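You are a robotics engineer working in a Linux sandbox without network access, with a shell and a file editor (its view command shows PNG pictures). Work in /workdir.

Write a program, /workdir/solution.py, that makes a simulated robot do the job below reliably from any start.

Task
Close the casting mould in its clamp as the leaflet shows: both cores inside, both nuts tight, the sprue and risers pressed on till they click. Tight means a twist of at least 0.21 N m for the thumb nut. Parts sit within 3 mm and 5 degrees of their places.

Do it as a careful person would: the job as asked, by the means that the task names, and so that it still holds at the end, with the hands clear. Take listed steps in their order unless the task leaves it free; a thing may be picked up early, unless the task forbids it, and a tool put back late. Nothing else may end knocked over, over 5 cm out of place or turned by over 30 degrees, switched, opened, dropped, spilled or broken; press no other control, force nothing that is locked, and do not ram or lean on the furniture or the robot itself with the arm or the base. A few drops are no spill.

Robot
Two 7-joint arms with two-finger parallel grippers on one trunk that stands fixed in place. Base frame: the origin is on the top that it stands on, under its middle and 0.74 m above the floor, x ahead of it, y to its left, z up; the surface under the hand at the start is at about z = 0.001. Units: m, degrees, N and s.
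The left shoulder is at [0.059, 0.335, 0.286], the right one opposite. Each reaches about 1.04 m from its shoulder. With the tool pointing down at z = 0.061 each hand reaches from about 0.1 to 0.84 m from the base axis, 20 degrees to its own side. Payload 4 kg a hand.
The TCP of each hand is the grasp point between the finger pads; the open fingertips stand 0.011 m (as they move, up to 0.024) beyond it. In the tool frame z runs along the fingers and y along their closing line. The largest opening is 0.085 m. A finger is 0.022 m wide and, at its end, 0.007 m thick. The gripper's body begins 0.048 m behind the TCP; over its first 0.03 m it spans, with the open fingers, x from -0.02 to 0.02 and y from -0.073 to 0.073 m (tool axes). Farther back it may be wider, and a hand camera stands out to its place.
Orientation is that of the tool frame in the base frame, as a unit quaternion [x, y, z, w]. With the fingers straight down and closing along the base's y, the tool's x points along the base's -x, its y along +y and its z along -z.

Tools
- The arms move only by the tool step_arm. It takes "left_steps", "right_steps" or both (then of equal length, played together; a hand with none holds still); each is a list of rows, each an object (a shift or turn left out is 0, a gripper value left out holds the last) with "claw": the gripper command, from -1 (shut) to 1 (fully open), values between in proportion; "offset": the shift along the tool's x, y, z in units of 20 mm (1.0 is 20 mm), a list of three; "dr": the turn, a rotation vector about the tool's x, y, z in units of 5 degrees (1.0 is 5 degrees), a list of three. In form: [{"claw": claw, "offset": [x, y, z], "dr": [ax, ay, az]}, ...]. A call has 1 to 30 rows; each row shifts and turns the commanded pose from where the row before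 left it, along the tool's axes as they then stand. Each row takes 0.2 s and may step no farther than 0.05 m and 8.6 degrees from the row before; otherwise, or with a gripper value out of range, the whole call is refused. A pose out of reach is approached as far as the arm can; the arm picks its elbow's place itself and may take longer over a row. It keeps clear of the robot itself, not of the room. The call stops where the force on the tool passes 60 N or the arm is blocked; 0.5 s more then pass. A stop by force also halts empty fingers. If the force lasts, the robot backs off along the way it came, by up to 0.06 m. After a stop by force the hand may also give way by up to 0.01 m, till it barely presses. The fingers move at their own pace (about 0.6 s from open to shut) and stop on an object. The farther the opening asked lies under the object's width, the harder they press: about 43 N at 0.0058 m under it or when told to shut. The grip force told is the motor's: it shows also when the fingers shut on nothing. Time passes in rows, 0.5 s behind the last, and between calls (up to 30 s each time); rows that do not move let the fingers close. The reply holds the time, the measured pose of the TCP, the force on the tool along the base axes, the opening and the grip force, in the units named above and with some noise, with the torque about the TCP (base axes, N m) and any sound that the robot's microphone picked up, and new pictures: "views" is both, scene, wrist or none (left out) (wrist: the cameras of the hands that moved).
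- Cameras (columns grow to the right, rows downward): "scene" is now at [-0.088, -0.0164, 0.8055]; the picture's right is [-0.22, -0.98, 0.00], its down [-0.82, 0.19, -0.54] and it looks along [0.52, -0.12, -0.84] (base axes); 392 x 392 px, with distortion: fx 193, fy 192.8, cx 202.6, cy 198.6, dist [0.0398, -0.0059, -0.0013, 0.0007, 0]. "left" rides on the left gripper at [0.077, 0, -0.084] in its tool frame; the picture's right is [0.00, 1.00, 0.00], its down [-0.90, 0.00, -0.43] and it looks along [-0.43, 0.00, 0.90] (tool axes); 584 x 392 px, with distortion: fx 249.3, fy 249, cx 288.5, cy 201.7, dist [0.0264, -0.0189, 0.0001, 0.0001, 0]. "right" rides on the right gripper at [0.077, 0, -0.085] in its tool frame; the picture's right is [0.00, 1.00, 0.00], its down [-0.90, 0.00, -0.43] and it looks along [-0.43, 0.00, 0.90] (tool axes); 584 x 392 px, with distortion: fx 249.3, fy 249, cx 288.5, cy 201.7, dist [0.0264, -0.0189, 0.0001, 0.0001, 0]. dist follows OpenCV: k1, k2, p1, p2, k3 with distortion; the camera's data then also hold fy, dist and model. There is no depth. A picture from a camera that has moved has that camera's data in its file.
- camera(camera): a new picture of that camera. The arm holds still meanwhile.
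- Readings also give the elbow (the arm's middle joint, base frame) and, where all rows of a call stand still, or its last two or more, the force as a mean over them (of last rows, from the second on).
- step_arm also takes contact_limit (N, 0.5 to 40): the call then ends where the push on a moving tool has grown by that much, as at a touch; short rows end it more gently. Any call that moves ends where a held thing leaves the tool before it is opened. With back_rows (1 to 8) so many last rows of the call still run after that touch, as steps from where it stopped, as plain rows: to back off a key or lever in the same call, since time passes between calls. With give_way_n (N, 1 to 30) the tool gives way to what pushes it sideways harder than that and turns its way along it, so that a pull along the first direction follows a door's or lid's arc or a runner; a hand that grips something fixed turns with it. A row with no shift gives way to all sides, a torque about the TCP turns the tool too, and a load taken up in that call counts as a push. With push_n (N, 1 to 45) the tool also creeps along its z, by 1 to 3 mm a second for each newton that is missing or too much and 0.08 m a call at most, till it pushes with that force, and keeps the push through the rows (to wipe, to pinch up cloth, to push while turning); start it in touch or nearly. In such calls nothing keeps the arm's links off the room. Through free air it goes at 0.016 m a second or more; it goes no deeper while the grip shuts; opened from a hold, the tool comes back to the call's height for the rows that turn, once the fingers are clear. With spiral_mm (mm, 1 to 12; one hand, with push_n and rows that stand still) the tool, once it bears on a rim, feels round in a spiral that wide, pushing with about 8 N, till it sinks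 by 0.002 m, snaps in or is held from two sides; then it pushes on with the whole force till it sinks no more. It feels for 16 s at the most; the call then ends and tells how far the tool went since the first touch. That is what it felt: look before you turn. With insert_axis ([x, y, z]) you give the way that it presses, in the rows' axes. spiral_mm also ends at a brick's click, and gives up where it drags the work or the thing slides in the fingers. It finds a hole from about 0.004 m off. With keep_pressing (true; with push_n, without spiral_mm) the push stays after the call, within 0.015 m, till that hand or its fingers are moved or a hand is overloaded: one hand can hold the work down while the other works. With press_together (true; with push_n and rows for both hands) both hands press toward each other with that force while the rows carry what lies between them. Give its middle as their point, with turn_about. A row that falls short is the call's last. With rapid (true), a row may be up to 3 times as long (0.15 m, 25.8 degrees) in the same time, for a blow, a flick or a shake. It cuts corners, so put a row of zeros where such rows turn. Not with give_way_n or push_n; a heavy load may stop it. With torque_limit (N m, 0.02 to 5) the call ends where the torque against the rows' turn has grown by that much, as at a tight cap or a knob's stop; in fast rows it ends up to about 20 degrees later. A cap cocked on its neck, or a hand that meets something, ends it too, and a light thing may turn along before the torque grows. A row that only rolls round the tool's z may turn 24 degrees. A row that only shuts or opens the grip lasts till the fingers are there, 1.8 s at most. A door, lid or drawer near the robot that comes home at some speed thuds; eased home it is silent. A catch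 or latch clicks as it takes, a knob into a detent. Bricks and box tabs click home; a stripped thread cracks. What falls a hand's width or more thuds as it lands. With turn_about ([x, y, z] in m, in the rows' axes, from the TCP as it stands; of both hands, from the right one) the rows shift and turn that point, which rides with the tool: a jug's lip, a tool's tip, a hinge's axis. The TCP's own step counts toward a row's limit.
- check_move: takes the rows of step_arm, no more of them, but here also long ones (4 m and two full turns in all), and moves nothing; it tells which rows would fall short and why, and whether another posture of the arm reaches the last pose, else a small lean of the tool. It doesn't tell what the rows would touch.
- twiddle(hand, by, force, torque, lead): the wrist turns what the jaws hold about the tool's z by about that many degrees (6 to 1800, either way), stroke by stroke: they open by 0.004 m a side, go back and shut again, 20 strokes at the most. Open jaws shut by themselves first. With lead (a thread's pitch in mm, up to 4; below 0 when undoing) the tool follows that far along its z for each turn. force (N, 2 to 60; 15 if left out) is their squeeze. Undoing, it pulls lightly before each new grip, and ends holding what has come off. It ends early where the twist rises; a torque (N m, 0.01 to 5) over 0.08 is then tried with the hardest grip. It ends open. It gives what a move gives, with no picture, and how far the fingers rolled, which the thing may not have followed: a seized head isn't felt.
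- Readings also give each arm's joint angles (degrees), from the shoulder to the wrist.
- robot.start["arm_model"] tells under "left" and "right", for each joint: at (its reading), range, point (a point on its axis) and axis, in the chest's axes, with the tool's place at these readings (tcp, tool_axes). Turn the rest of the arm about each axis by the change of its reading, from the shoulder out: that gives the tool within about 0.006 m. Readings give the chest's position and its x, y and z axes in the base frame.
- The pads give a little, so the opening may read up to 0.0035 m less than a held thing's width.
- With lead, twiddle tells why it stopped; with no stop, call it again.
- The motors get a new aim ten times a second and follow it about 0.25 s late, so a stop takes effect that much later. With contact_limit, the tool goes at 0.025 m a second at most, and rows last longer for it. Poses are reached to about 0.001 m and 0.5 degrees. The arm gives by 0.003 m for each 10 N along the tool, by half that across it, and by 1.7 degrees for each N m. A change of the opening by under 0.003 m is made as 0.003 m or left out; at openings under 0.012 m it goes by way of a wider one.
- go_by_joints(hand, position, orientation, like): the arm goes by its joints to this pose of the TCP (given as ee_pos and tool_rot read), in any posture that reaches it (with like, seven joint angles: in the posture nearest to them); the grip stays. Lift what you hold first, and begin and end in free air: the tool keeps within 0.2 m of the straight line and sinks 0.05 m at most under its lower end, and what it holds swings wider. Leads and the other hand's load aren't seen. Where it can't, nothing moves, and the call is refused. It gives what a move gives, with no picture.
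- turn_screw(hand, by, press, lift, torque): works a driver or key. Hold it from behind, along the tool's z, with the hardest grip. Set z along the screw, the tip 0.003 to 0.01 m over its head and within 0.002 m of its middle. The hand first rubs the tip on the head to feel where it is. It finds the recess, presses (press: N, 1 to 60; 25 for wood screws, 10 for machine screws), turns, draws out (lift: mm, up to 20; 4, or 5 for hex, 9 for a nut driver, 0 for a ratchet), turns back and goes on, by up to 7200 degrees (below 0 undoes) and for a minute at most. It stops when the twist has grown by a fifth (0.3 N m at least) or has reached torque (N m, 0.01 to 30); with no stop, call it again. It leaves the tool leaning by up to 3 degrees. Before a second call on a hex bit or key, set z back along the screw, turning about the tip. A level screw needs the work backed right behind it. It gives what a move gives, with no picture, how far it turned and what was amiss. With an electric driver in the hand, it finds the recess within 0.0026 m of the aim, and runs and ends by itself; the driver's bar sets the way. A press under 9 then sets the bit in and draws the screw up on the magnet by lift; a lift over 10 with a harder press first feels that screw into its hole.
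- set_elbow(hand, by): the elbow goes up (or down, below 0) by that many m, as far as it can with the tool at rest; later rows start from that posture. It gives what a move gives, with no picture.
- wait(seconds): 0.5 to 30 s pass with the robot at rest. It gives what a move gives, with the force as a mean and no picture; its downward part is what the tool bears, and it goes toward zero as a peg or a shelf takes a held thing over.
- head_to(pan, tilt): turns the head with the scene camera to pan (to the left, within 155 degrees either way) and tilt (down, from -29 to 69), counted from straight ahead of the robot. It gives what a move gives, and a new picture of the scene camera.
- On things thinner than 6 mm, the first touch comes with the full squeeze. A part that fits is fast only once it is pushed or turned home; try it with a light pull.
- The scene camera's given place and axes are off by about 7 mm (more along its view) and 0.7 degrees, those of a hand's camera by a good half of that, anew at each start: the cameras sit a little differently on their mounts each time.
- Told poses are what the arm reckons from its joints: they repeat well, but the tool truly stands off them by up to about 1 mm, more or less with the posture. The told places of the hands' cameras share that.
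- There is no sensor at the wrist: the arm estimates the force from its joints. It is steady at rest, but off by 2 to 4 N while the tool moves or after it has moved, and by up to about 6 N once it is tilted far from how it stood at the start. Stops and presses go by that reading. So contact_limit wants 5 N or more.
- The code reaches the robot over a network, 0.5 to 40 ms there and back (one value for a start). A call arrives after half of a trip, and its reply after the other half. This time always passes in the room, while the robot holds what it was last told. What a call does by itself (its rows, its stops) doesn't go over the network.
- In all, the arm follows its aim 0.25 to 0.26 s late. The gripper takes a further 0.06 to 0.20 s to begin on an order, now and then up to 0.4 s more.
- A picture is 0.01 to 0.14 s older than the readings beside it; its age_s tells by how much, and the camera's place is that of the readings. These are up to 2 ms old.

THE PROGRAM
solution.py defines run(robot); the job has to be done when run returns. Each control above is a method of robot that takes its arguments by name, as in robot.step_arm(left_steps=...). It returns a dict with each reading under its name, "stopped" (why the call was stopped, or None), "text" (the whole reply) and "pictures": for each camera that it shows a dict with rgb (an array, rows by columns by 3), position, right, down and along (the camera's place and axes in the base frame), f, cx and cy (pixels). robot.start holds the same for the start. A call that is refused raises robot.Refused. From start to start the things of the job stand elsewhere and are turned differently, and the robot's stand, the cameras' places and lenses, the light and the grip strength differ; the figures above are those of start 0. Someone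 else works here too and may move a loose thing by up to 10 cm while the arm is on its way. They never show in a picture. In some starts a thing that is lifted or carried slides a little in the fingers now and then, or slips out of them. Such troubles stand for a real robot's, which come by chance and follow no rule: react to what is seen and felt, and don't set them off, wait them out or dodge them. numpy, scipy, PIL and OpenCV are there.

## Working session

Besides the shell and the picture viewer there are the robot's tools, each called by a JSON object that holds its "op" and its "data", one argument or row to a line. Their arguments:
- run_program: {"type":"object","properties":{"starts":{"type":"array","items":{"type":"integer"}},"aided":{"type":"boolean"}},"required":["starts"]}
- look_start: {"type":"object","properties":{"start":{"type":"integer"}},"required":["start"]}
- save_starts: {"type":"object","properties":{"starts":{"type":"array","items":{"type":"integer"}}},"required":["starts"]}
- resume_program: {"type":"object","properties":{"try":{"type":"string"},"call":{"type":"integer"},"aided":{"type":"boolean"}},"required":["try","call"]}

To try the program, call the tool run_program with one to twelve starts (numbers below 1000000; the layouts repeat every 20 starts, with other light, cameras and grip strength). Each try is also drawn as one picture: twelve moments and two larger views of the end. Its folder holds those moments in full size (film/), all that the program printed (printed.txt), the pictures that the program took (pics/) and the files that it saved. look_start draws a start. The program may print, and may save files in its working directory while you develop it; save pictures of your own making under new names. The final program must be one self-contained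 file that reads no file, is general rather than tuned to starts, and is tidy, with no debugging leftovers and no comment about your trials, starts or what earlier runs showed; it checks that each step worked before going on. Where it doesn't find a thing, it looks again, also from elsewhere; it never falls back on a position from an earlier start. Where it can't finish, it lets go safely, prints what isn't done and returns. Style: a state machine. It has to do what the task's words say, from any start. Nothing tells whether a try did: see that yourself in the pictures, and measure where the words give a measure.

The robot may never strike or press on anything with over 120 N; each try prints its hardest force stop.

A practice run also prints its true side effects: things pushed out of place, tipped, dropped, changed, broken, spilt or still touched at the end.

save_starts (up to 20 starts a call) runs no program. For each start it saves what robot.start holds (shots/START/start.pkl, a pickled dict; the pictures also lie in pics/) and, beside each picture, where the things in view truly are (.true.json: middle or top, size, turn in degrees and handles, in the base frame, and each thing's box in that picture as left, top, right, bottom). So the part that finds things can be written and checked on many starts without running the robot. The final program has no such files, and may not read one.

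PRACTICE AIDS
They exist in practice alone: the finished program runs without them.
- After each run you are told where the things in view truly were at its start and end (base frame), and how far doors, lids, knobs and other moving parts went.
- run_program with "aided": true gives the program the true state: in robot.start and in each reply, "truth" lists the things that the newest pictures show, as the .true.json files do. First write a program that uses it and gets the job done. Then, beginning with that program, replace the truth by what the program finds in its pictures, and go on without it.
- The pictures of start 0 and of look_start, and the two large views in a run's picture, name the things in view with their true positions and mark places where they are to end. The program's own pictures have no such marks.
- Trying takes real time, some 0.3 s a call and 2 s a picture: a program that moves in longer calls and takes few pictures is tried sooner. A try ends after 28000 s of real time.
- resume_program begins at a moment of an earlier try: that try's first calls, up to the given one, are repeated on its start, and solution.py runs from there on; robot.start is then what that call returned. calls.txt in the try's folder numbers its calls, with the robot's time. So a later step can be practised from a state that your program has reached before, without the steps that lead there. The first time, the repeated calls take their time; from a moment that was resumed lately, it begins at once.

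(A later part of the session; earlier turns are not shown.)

```bash
cd /workdir && sed -n 1,300p dev/s70_job.py
```

```text
# ---------------------------------------------------------------- the job

@dataclass
class Step:
    """A step of the leaflet. Lengths are in mm."""
    part: Part
    base: int          # the earlier step whose part carries it; 0 is the clamp
    seat: tuple        # its foot in that part's frame
    entry: float       # how far over the seat it first meets something
    proud: float = 0   # how far over the seat it stops until it is screwed or pressed home
    clicks: bool = False

    def seat_on(self, base):
        return base.pose @ frame(np.array(self.seat) * MM)

    @property
    def rise(self):
        """How far over the seat it is when this step is done, in m."""
        return 0 if self.clicks else self.proud * MM


STEPS = [
    None,
    Step(LOWER, 0, (0, 0, 10), 6),
    Step(CORE, 1, (12, 0, 12), 6),
    Step(CORE, 1, (-12, 0, 12), 6),
    Step(UPPER, 1, (0, 0, 19.5), 12),
    Step(BAR, 0, (0, 0, 58), 23.3),
    Step(NUT, 0, (58, 0, 68), 13.3, 8),
    Step(NUT, 0, (-58, 0, 68), 13.3, 8),
    Step(SPRUE, 5, (0, 0, 10), 8, 1, True),
    Step(RISER, 5, (27, 0, 10), 7, 1, True),
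    Step(RISER, 5, (-27, 0, 10), 7, 1, True),
]
PITCH = 1.25 * MM
TIGHT = (0.35, 0.5)  # N m at which a stroke stops, the more the firmer the grip; 0.21 is asked
MAX_TROUBLES = 12    # at one step
MAX_PLANS = 20       # at one step


class Job:
    """The state machine. Each state is a method that returns the next state.

    prepare -> find_clamp -> calibrate -> next_step
    next_step -> survey, or run_down -> tighten -> next_step, or finish
    survey -> examine -> choose -> approach -> grasp -> carry
    carry -> set_down -> examine      (a part that first has to be moved or stood up)
    carry -> align -> insert -> release -> check or press -> accept -> next_step
    Any trouble leads to recover -> inspect, and too much of it at one step to give_up -> retire.
    """

    def __init__(self, robot):
        self.robot = robot
        readings = dict(robot.start)
        self.arms = [Arm(robot, readings, name) for name in ("left", "right")]
        self.bench = None
        self.target = None      # the loose thing being worked on
        self.move = None        # what is to be done with it
        self.views = []         # close views of it
        self.held = None        # its pose in the tool frame while it is held
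        self.unclear = None     # the place of a mishap or a doubtful sighting, until it has been inspected
        self.doubted = []       # places where what the survey saw could not be found or taken
        self.calibrated = self.nuts_tight = False
        self.troubles = self.plans = 0

    def run(self):
        state = self.prepare
        while state:
            try:
                state = state()
            except (Trouble, self.robot.Refused) as trouble:
                self.troubles += 1
                print(f"{state.__name__}: {trouble}")
                if state in (self.give_up, self.retire):
                    state = self.retire if state == self.give_up else None
                else:
                    state = self.recover if self.troubles < MAX_TROUBLES else self.give_up
        self.report()

    # ------------------------------------------------------------ helpers

    @property
    def step(self):
        return STEPS[len(self.bench.built)]

    @property
    def seat(self):
        return self.step.seat_on(self.bench.built[self.step.base])

    def step_done(self):
        self.bench.update()
        self.troubles, self.plans, self.doubted = 0, 0, []
        self.target = self.unclear = None
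        return self.next_step

    def doubts(self, thing):
        return sum(np.linalg.norm(thing.middle - place) < 0.02 for place in self.doubted)

    def moves(self, thing):
        return self.bench.plan(thing, self.seat if thing.part is self.step.part else None, self.arm)

    def travel(self, goal):
        load = None if self.held is None else apply(self.held, self.target.part.shape.skin)
        self.arm.move(self.bench.route(self.arm, self.arm.pose, goal, self.arm.read("opening"), load))

    def use(self, arm):
        """Work with this arm from now on; the other one waits out of its way."""
        if arm is not self.arm:
            self.travel(self.arm.rest)
            self.arm = arm

    def look_from(self, poses_for, first):
        """Take a picture from the first pose that an arm can reach; None if there is none."""
        self.bench.update()
        for arm in sorted(self.arms, key=lambda arm: arm is not first):
            for pose in [pose for pose in poses_for(arm) if arm.strain(pose) < np.inf][:4]:
                self.use(arm)
                way = self.bench.route(arm, arm.pose, pose, arm.read("opening"))
                if arm.can_move(way):
                    arm.move(way, tolerance=0.05)
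                    arm.grip(WIDE)
                    return arm.look()
        return None

    def gripping(self):
        """Whether the jaws are pressing on something as wide as the part."""
        missing = self.move.width - self.arm.read("opening")
        return -3.5 * MM < missing < 4.5 * MM and self.arm.read("finger_force") > 5

    def check_grip(self):
        if not self.gripping():
            raise Trouble(f"the {self.target.part.name} is not between the fingers")

    def squeezed(self):
        """The held part as it looks between the jaws."""
        part = self.target.part
        if part.soft and abs(self.move.width - part.width) < 2 * MM:
            return replace(part, shape=part.shape.narrowed(self.arm.read("opening") / part.width))
        return part

    def watch_held(self):
        """Look whether the part has slid in the fingers."""
        self.check_grip()
        view = self.arm.look()
        down = -unit(view.tool[2, :3] + (self.target.pose @ self.move.grasp)[2, :3])
        self.held = follow_slide(view, self.squeezed(), self.held, down, bodies(self.bench.built))
        return view

    def height_over_seat(self):
        return (self.arm.pose @ self.held)[2, 3] - self.seat[2, 3]

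    def let_go(self):
        self.arm.grip(self.move.width + 9 * MM)
        self.held = None

    def put_back(self):
        """Carry the held part back to where it was taken, to take it afresh."""
        self.move = replace(self.move, goal=self.target.pose, into_seat=False)
        return self.carry

    # ------------------------------------------------------------ states: getting one's bearings

    def prepare(self):
        for arm in self.arms:
            arm.grip(WIDE)
            arm.go_home()
        return self.find_clamp

    def find_clamp(self):
        """Look for the clamp and the mat round it; after each failure from another place."""
        x, y = [(0.33, 0), (0.33, 0), (0.3, 0.15), (0.3, -0.15), (0.4, 0.1), (0.4, -0.1)][self.troubles % 6]
        arm = self.arm = self.arms[self.troubles % 2]
        arm.move([tool_pose([x, y, 0.33], 180)])
        view = arm.look(mat=(x, y))
        found = search([view], CLAMP, grid(x - 0.18, x + 0.18, y - 0.3, y + 0.3, 4 * MM))
        found = distinct(found + [refine([view], thing, (3, 5, 1, 3), reaches=(6, 4, 2, 1.5)) for thing in found])
        if not found or found[0].score < 0.4 - 0.02 * self.troubles:
            raise Trouble("the clamp is not to be seen")
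        clamp = frame([*found[0].pose[:2, 3], TABLE], heading(found[0].pose))
        arm.move([tool_pose(clamp[:3, 3] + [-0.02, 0, 0.32], 180)])
        edges = find_mat(arm.look(mat=clamp[:2, 3]), Bench.square(clamp))
        if edges is None:
            raise Trouble("the mat is not to be seen")
        self.bench = Bench(self.arms, clamp, edges)
        return self.calibrate

    def calibrate(self):
        """Measure each hand's camera on the bare clamp, and the clamp with it."""
        clamp, first = self.bench.built[0].pose, self.arm
        for arm in sorted(self.arms, key=lambda arm: arm is not first):
            self.use(arm)
            views = []
            for twist, height in ((50, 0.15), (135, 0.12), (225, 0.15), (310, 0.12))[::-arm.side]:
                self.travel(arm.above(clamp[:3, 3] + UP * height, twist) @ frame([-0.02, 0, 0]))
                views.append(arm.look(mat=None if views or arm is first else clamp[:2, 3]))
            mount, seen, support = fit_mount(views, clamp)
            if support < 0.6:
                raise Trouble(f"the {arm.name} camera's pictures of the clamp do not agree")
            clamp = seen if arm is first else clamp
            arm.mount, arm.offset = mount, arm.offset + clamp[:3, 3] - seen[:3, 3]
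        self.bench, self.calibrated = Bench(self.arms, clamp, self.bench.edges), True
        return self.step_done()

    def next_step(self):
        built = self.bench.built
        if not self.nuts_tight and sum(thing.part is NUT for thing in built) == 2:
            return self.run_down
        if len(built) == len(STEPS):
            return self.finish
        return self.survey if self.unclear is None else self.inspect

    def survey(self):
        """Find the loose parts, looking from further places until the next one shows."""
        bench, wanted, found, self.target = self.bench, self.step.part, [], None
        needed = [step.part for step in STEPS[len(bench.built):]]
        vantages = [(-0.02, 0, 0.32, 180), (-0.04, 0.16, 0.22, 180), (-0.04, -0.16, 0.22, 180),
                    (0.03, 0.16, 0.22, 90), (0.03, -0.16, 0.22, 270), (-0.1, 0, 0.22, 180),
                    (0, 0.3, 0.25, 180), (0, -0.3, 0.25, 180)]
        for number, (x, y, z, yaw) in enumerate(vantages):
            poses = [tool_pose(apply(bench.centre, [x, y, z]), yaw + turn) for turn in (0, 30, -30)]
            view = self.look_from(lambda arm: poses,
                                  min(self.arms, key=lambda arm: arm.strain(poses[0]) + 40 * (arm is not self.arm)))
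            if view is None:
                continue
            for part, places in product(dict.fromkeys(needed), bench.zones(0.16 if number > 2 else 0.05)):
                for thing in search([view], part, places, bodies(bench.built), part.period < 180 or self.troubles):
                    thing.score -= bench.unlikely(thing) + 0.12 * self.doubts(thing)
                    found.append(thing)
            found = distinct(found)
            bench.loose = [thing for thing in found if thing.score > 0.25]
            choices = [thing for thing in bench.loose if self.hemmed_in(thing)]
            choices += [thing for thing in found if thing.part is wanted and thing.score > 0.5 - 0.08 * number]
            if choices:
                self.target = choices[0]
                return self.examine
        raise Trouble(f"no {wanted.name} is to be seen")

    def hemmed_in(self, thing):
        """Whether a later part lies so near the clamp that it should be moved before the mould is in the way."""
        built = self.bench.built[:1]
        near = np.abs(apply(inv(built[0].pose), thing.middle)[:2]) < [0.13, 0.09]
        if thing.part is self.step.part or thing.score < 0.5 or self.doubts(thing) or not near.all():
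            return False
        *earlier, last = STEPS[1:max(n for n in range(1, len(STEPS)) if STEPS[n].part is thing.part) + 1]
        for step in earlier:
            built.append(Thing(step.part, step.seat_on(built[step.base])))
        later = copy(self.bench)
        later.built, later.loose = built, [thing]
        then = next((move.cost for move in later.plan(thing, last.seat_on(built[last.base]), self.arm)), np.inf)
        return then > 280 and any(move.cost < then - 40 for move in self.moves(thing))

    def examine(self):
        """Make sure of the thing from close by, from the side on which it is likely to be taken."""
        bench, seen = self.bench, self.target
        move = next(self.moves(seen), None)
        arm = move.arm if move else min(self.arms, key=lambda arm: arm.strain(arm.above(seen.middle)))
        twist = (arm.polar(seen.pose @ move.grasp)[2] if move else 180) + 100 * self.doubts(seen)
        view = self.look_from(lambda arm: bench.vantages(arm, seen, twist), arm)
        found = bench.confirm(view, seen) if view else []
        if not found:
            self.doubted.append(seen.middle)
            self.unclear = seen.middle
            return self.inspect
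        self.target, self.views = min(found, key=lambda thing: np.linalg.norm(thing.middle - seen.middle)), [view]
        bench.loose = [self.target] + [thing for thing in bench.loose if thing is not seen and self.borne_out(thing)]
        return self.choose

    def inspect(self):
        """Look all round an unclear place: the part may be in its seat, on the mould or propped up."""
        bench, step, place = self.bench, self.step, self.unclear
        part = self.target.part if self.target else step.part
        bench.loose = [thing for thing in bench.loose if thing is not self.target and thing.score > 0.5]
        self.unclear, self.views, covers = None, [], bodies(bench.built + bench.loose)
        for twist in (70, 180, 290):
            view = self.look_from(lambda arm: [arm.above([*place[:2], 0.15], twist + turn) @ frame([-0.03, 0, 0])
                                               for turn in (0, 30, -30)], self.arm)
            self.views += [view] if view else []
        if len(self.views) < 2:
            return self.survey
        seated = Thing(step.part, shifted(self.seat, UP * step.rise))
        found = bench.locate(self.views, part, place)
        if part is step.part:
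            found += [seen_at(self.views, seated, covers), *seen_cocked(self.views, seated, covers)]
        found = [thing for thing in found if thing.score > 0.3 and thing.support > 0.65 - 0.03 * self.troubles]
        if not found:
            return self.survey
        self.target = max(found, key=lambda thing: thing.score + 0.05 * sits(thing, seated) + 0.1 * thing.aloft)
        if part is step.part and not step.clicks and sits(self.target, seated):
            return self.accept
        bench.loose.append(self.target)
        return self.choose

    def borne_out(self, thing):
        """Whether a sighting still stands after the close look at the target."""
        view, covers = self.views[0], bodies(self.bench.built + [self.target])
        if len(distinct([thing, self.target])) < 2:
            return False
```

```bash
cd /workdir && sed -n 301,600p dev/s70_job.py
```

```text
        if thing.score > 0.5 or view.shows(thing.corners, covers).mean() < 0.5:
            return True
        return refine([view], thing, (3, 0.7, 0.3, 8), covers, (8, 4, 2, 1.5)).score > 0.15

    def choose(self):
        """Pick the best move that its arm can carry out."""
        self.plans += 1
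        for move in self.moves(self.target) if self.plans < MAX_PLANS else ():
            self.use(move.arm)
            if self.bench.feasible(self.target, move):
                self.move = move
                return self.approach
        self.doubted.append(self.target.middle)
        raise Trouble(f"no way to take the {self.target.part.name}")

    # ------------------------------------------------------------ states: taking and carrying

    def approach(self):
        """Bring the open fingers over the thing and look whether it is still there."""
        bench, move, thing = self.bench, self.move, self.target
        bench.update()
        self.arm.grip(move.opening)
        tool = thing.pose @ move.grasp
        rise = thing.corners[:, 2].max() + 0.01 - apply(tool, fingers(move.opening).skin)[:, 2].min()
        self.travel(shifted(tool, UP * rise))
        self.views.append(self.arm.look())
        best = max((seen_again(self.views, way, bodies(bench.built + bench.loose, thing))
                    for way in thing.ways_up[:1 if thing.lying else 2]),
                   key=lambda seen: seen.score + 0.05 * (seen.upright == thing.upright))
        if best.support < SURE:
            raise Trouble(f"the {thing.part.name} is no longer where it was")
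        if abs(thing.altitude) < 3 * MM < abs(best.altitude):
            raise Trouble(f"the {thing.part.name} does not lie as it seemed to")
        before, thing.pose = thing.corners, best.pose
        if np.linalg.norm(thing.corners - before, axis=1).max() > 3 * MM:
            return self.choose
        self.arm.settle(shifted(thing.pose @ move.grasp, UP * rise), tolerance=0.7 * MM, tries=2)
        return self.grasp

    def grasp(self):
        """Close the fingers on the thing and see how it sits in them while its height is still known."""
        arm, thing, grasp = self.arm, self.target, self.move.grasp
        depth = (thing.pose @ grasp)[2, 3]
        arm.lift(depth - arm.pose[2, 3], 5 * MM, contact_limit=9)
        if arm.pose[2, 3] > depth + 2 * MM:
            raise Trouble(f"the fingers met something on the way down to the {thing.part.name}")
        arm.grip(0)
        self.check_grip()
        self.bench.loose.remove(thing)
        self.bench.update()
        off = apply(inv(arm.pose), thing.middle) - apply(inv(thing.pose @ grasp), thing.middle)
        self.held = fit_held(arm.look(), self.squeezed(), shifted(inv(grasp), off * [1, 0, 1]),
                             [1, 0.7, 0.15, 0.15, 0.15, 0.3], bodies(self.bench.built + self.bench.loose))
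        return self.carry

    def carry(self):
        self.arm.lift(0.015)
        self.check_grip()
        clearance = 0.012 + (self.step.entry * MM if self.move.into_seat else 0.004)
        self.travel(shifted(self.move.goal @ inv(self.held), UP * clearance))
        return self.align if self.move.into_seat else self.set_down

    def set_down(self):
        """Put the thing on the table at the goal of its move."""
        self.watch_held()
        arm, thing = self.arm, Thing(self.target.part, self.move.goal, placed=True)
        tool = thing.pose @ inv(self.held)
        arm.settle(shifted(tool, UP * 0.012), tolerance=1.5 * MM, tries=2)
        spare = apply(tool, fingers(self.move.width).skin)[:, 2].min() - TABLE - 0.5 * MM
        arm.lift(tool[2, 3] - min(spare, MM) - arm.pose[2, 3], 3 * MM, contact_limit=7)
        self.let_go()
        self.target = thing
        self.bench.loose.append(thing)
        return self.examine if thing.part is self.step.part and self.unclear is None else self.next_step

    # ------------------------------------------------------------ states: fitting a part

    def align(self):
        """Line the part up over its seat, going by a picture that shows them both."""
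        built, step = self.bench.built, self.step
        view = self.watch_held()
        if np.linalg.norm(turn_between(self.held, inv(self.move.grasp))) > 5:
            return self.put_back()
        base = built[step.base]
        base = refine([view], base, (0.4, 0.1, 0.02, 0.4), bodies(built, base) + [(step.part.shape, view.tool @ self.held)])
        goal = step.seat_on(base) @ inv(self.seat) @ self.move.goal
        self.arm.settle(shifted(goal @ inv(self.held), UP * (step.entry + 3) * MM), self.held[:3, 3])
        return self.insert

    def insert(self):
        """Lower the part into its seat; if it stops short, push it, and then feel for the way in."""
        def too_high():
            return self.height_over_seat() > proud + 1.5 * MM

        arm, proud = self.arm, self.step.proud * MM
        arm.clicked = False
        arm.lift(proud - 4 * MM - self.height_over_seat(), 2 * MM, contact_limit=6)
        for feel in ({}, {"spiral_mm": 3}):
            if too_high():
                arm.play([{}] * 3, push_n=10, **feel)
                self.watch_held()
        aside = np.linalg.norm((arm.pose @ self.held - self.seat)[:2, 3])
        if too_high() or aside > 3.5 * MM or not self.gripping():
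            raise Trouble(f"the {self.step.part.name} did not go into its seat")
        return self.release

    def release(self):
        arm, step = self.arm, self.step
        self.let_go()
        self.target = Thing(step.part, shifted(self.move.goal, UP * step.rise))
        top = self.seat[2, 3] + step.part.height + step.proud * MM
        arm.lift(top + 0.012 - arm.pose[2, 3] + fingertip(step.part.width), 0.01)
        if step.clicks:
            return self.accept if arm.clicked else self.press
        return self.check

    def press(self):
        """Press on the part's top with the fingertips, ever harder and then rocking it, until it clicks."""
        arm, part = self.arm, self.step.part
        opening = 14 * MM if part is SPRUE else 0
        aside = 0.1 * (self.seat - self.bench.built[self.step.base].pose)[:3, 3] * [1, 1, 0]
        top = arm.pose
        top[:3, 3] = self.seat[:3, 3] + aside + UP * (part.height + fingertip(opening))
        arm.grip(opening)
        arm.settle(shifted(top, UP * 8 * MM), tolerance=0.6 * MM, tries=2)
        arm.lift(-10 * MM, 2 * MM, contact_limit=6)
        touch = arm.pose
        pushes = [(force, 0) for force in (10, 15, 20, 25, 30, 35, 40, 45, 45)]
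        pushes += [(45, aim) for aim in circle(2.4 * MM, sides=6)]
        for force, aim in pushes if touch[2, 3] < top[2, 3] + 3 * MM else ():
            if not arm.clicked:
                back = aim - apply(inv(touch), arm.pose[:3, 3])[:2]
                arm.play([{"offset": [*(back / 0.02).tolist(), 0]}, {}, {}], push_n=force)
        arm.lift(0.02, 0.01)
        if not arm.clicked:
            raise Trouble(f"the {part.name} did not click")
        return self.accept

    def check(self):
        seen = seen_at([self.arm.look()], self.target, bodies(self.bench.built))
        if seen.support < 0.75 or not sits(seen, self.target):
            raise Trouble(f"the {self.step.part.name} is not seen to be in its seat")
        return self.accept

    def accept(self):
        self.bench.built.append(Thing(self.step.part, shifted(self.seat, UP * self.step.rise)))
        return self.step_done()

    # ------------------------------------------------------------ states: the nuts

    @property
    def nuts(self):
        return [thing for thing in self.bench.built if thing.part is NUT]

    def over_nut(self, nut):
        """The tool at the nut, wound back for a stroke."""
        return self.arm.above(nut.pose[:3, 3] + UP * (NUT.tips + MM + fingertip(NUT.width)), 315)

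    def reach_nut(self, nut):
        self.bench.update()
        self.travel(shifted(self.over_nut(nut), UP * 0.02))
        self.arm.grip(NUT.width + 9 * MM)
        self.arm.settle(shifted(self.over_nut(nut), UP * 0.015), tolerance=0.5 * MM, tries=2)
        self.arm.lift(-0.015, 5 * MM, contact_limit=9)

    def nut_height(self, nut):
        """The nut's height as a picture tells it: good for a difference, less so in itself."""
        view, covers = self.arm.look(), bodies(self.bench.built, nut)
        tries = [refine([view], Thing(NUT, nut.pose @ frame(yaw=yaw)), (0.3, 3, 0.05, 10), covers, (5, 3, 2, 1.5))
                 for yaw in (0, 10, 20)]
        best = max(tries, key=lambda thing: thing.support)
        if best.support < SURE:
            raise Trouble("a nut is not where it should be")
        return best.pose[2, 3]

    def turn_nut(self, nut, angle, squeeze, speed):
        """One stroke from where the fingers are. Tells how far it went and whether the twist stopped it."""
        arm = self.arm
        arm.grip(NUT.width - squeeze)
        if not NUT.width - 3 * MM < arm.read("opening") < NUT.width + 2.5 * MM:
            raise Trouble("the fingers missed the nut")
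        twist, count = arm.polar(arm.pose)[2], int(angle / speed) + 1
        row = {"dr": [0, 0, angle / count / 5], "offset": [0, 0, PITCH * angle / count / 360 / 0.02]}
        limit = float(np.clip(0.0105 * arm.read("finger_force"), *TIGHT))
        stopped = arm.play([row] * count, torque_limit=limit)["stopped"]
        turned = twist - arm.polar(arm.pose)[2]
        arm.grip(NUT.width + 9 * MM)
        nut.pose[2, 3] = max(nut.pose[2, 3] - PITCH * turned / 360, STEPS[6].seat_on(self.bench.built[0])[2, 3])
        return turned, "torque" in str(stopped)

    def wind_back(self, nut):
        back = 315 - self.arm.polar(self.arm.pose)[2]
        count = int(abs(back) / 23) + 1
        self.arm.play([{"dr": [0, 0, -back / count / 5]}] * count)
        self.arm.settle(self.over_nut(nut), tolerance=0.6 * MM, tries=2)

    def run_down(self):
        """Spin both nuts down to just over the bar, so that neither levers it up."""
        level = STEPS[6].seat_on(self.bench.built[0])[2, 3] + 1.1 * MM
        self.use(min(self.arms, key=lambda arm: max(arm.strain(arm.above(nut.middle)) for nut in self.nuts)
                     + 10 * (arm is not self.arm)))
        for nut in self.nuts[::-1]:
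            if nut.pose[2, 3] < level + 0.1 * MM:
                continue
            self.reach_nut(nut)
            reckoned, seen = nut.pose[2, 3], self.nut_height(nut)
            for _ in range(10):
                angle = min(270, 45 * round((nut.pose[2, 3] - level) / PITCH * 8))
                if angle > 0:
                    self.turn_nut(nut, angle, 3 * MM, 23)
                    self.wind_back(nut)
            sunk = seen - self.nut_height(nut)
            self.arm.lift(0.025)
            if sunk < reckoned - nut.pose[2, 3] - 2 * MM:
                nut.pose[2, 3] = reckoned - sunk
                raise Trouble("a nut did not follow its thread all the way")
        return self.tighten

    def tighten(self):
        """Turn the nuts by turns until each stands the twist again and again without giving."""
        firm = 0
        for turn in range(30):
            nut = self.nuts[turn % 2]
            self.reach_nut(nut)
            turned, stopped = self.turn_nut(nut, 135, NUT.width, 10)
            again = 0
            if stopped:
                again, stopped = self.turn_nut(nut, 60, NUT.width, 5)
            self.arm.lift(0.025)
            firm = firm + 1 if stopped and again < 30 else 0
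            if firm >= 3 and turned < 55:
                for nut in self.nuts:
                    nut.pose[2, 3] = STEPS[6].seat_on(self.bench.built[0])[2, 3]
                self.nuts_tight = True
                return self.step_done()
        raise Trouble("the nuts do not come tight")

    # ------------------------------------------------------------ states: trouble and the end

    def recover(self):
        """Try again with what is still held or put it back; else get clear for a fresh look."""
        arm = self.arm
        if not self.calibrated:
            return self.prepare
        if self.held is None:
            self.unclear = (self.target or self.bench.built[0]).middle
        else:
            self.unclear = apply(arm.pose @ self.held, UP * self.target.part.height / 2)
            if self.gripping():
                if self.move.into_seat:
                    arm.lift(max(0, self.step.entry * MM - self.height_over_seat()))
                return self.carry if self.move.into_seat and self.troubles % 3 else self.put_back()
        self.held = None
        self.get_clear()
        if self.troubles % 3 == 0:
            arm.go_home()
        return self.next_step

    def get_clear(self):
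        self.arm.grip(self.arm.read("opening") + 8 * MM)
        self.arm.lift(max(0.04, 0.15 - self.arm.pose[2, 3]))

    def finish(self):
        self.travel(self.arm.rest)
        return None

    def give_up(self):
        """Bring what is held back to where it was taken."""
        if self.held is not None:
            self.travel(shifted(self.target.pose @ inv(self.held), UP * 0.015))
        return self.retire

    def retire(self):
        """Put down what is held and take the hand away."""
        if self.held is not None:
            self.arm.lift(-Thing(self.target.part, self.arm.pose @ self.held).altitude, 4 * MM, contact_limit=7)
        self.get_clear()
        self.arm.go_home()
        return None

    def report(self):
        done = len(self.bench.built) if self.bench else 1
        missing = [f"{step.part.name} not fitted" for step in STEPS[done:]] + ["nuts not tight"] * (not self.nuts_tight)
        print("Not done: " + "; ".join(missing) if missing else "The mould is closed.")


def run(robot):
    Job(robot).run()
```

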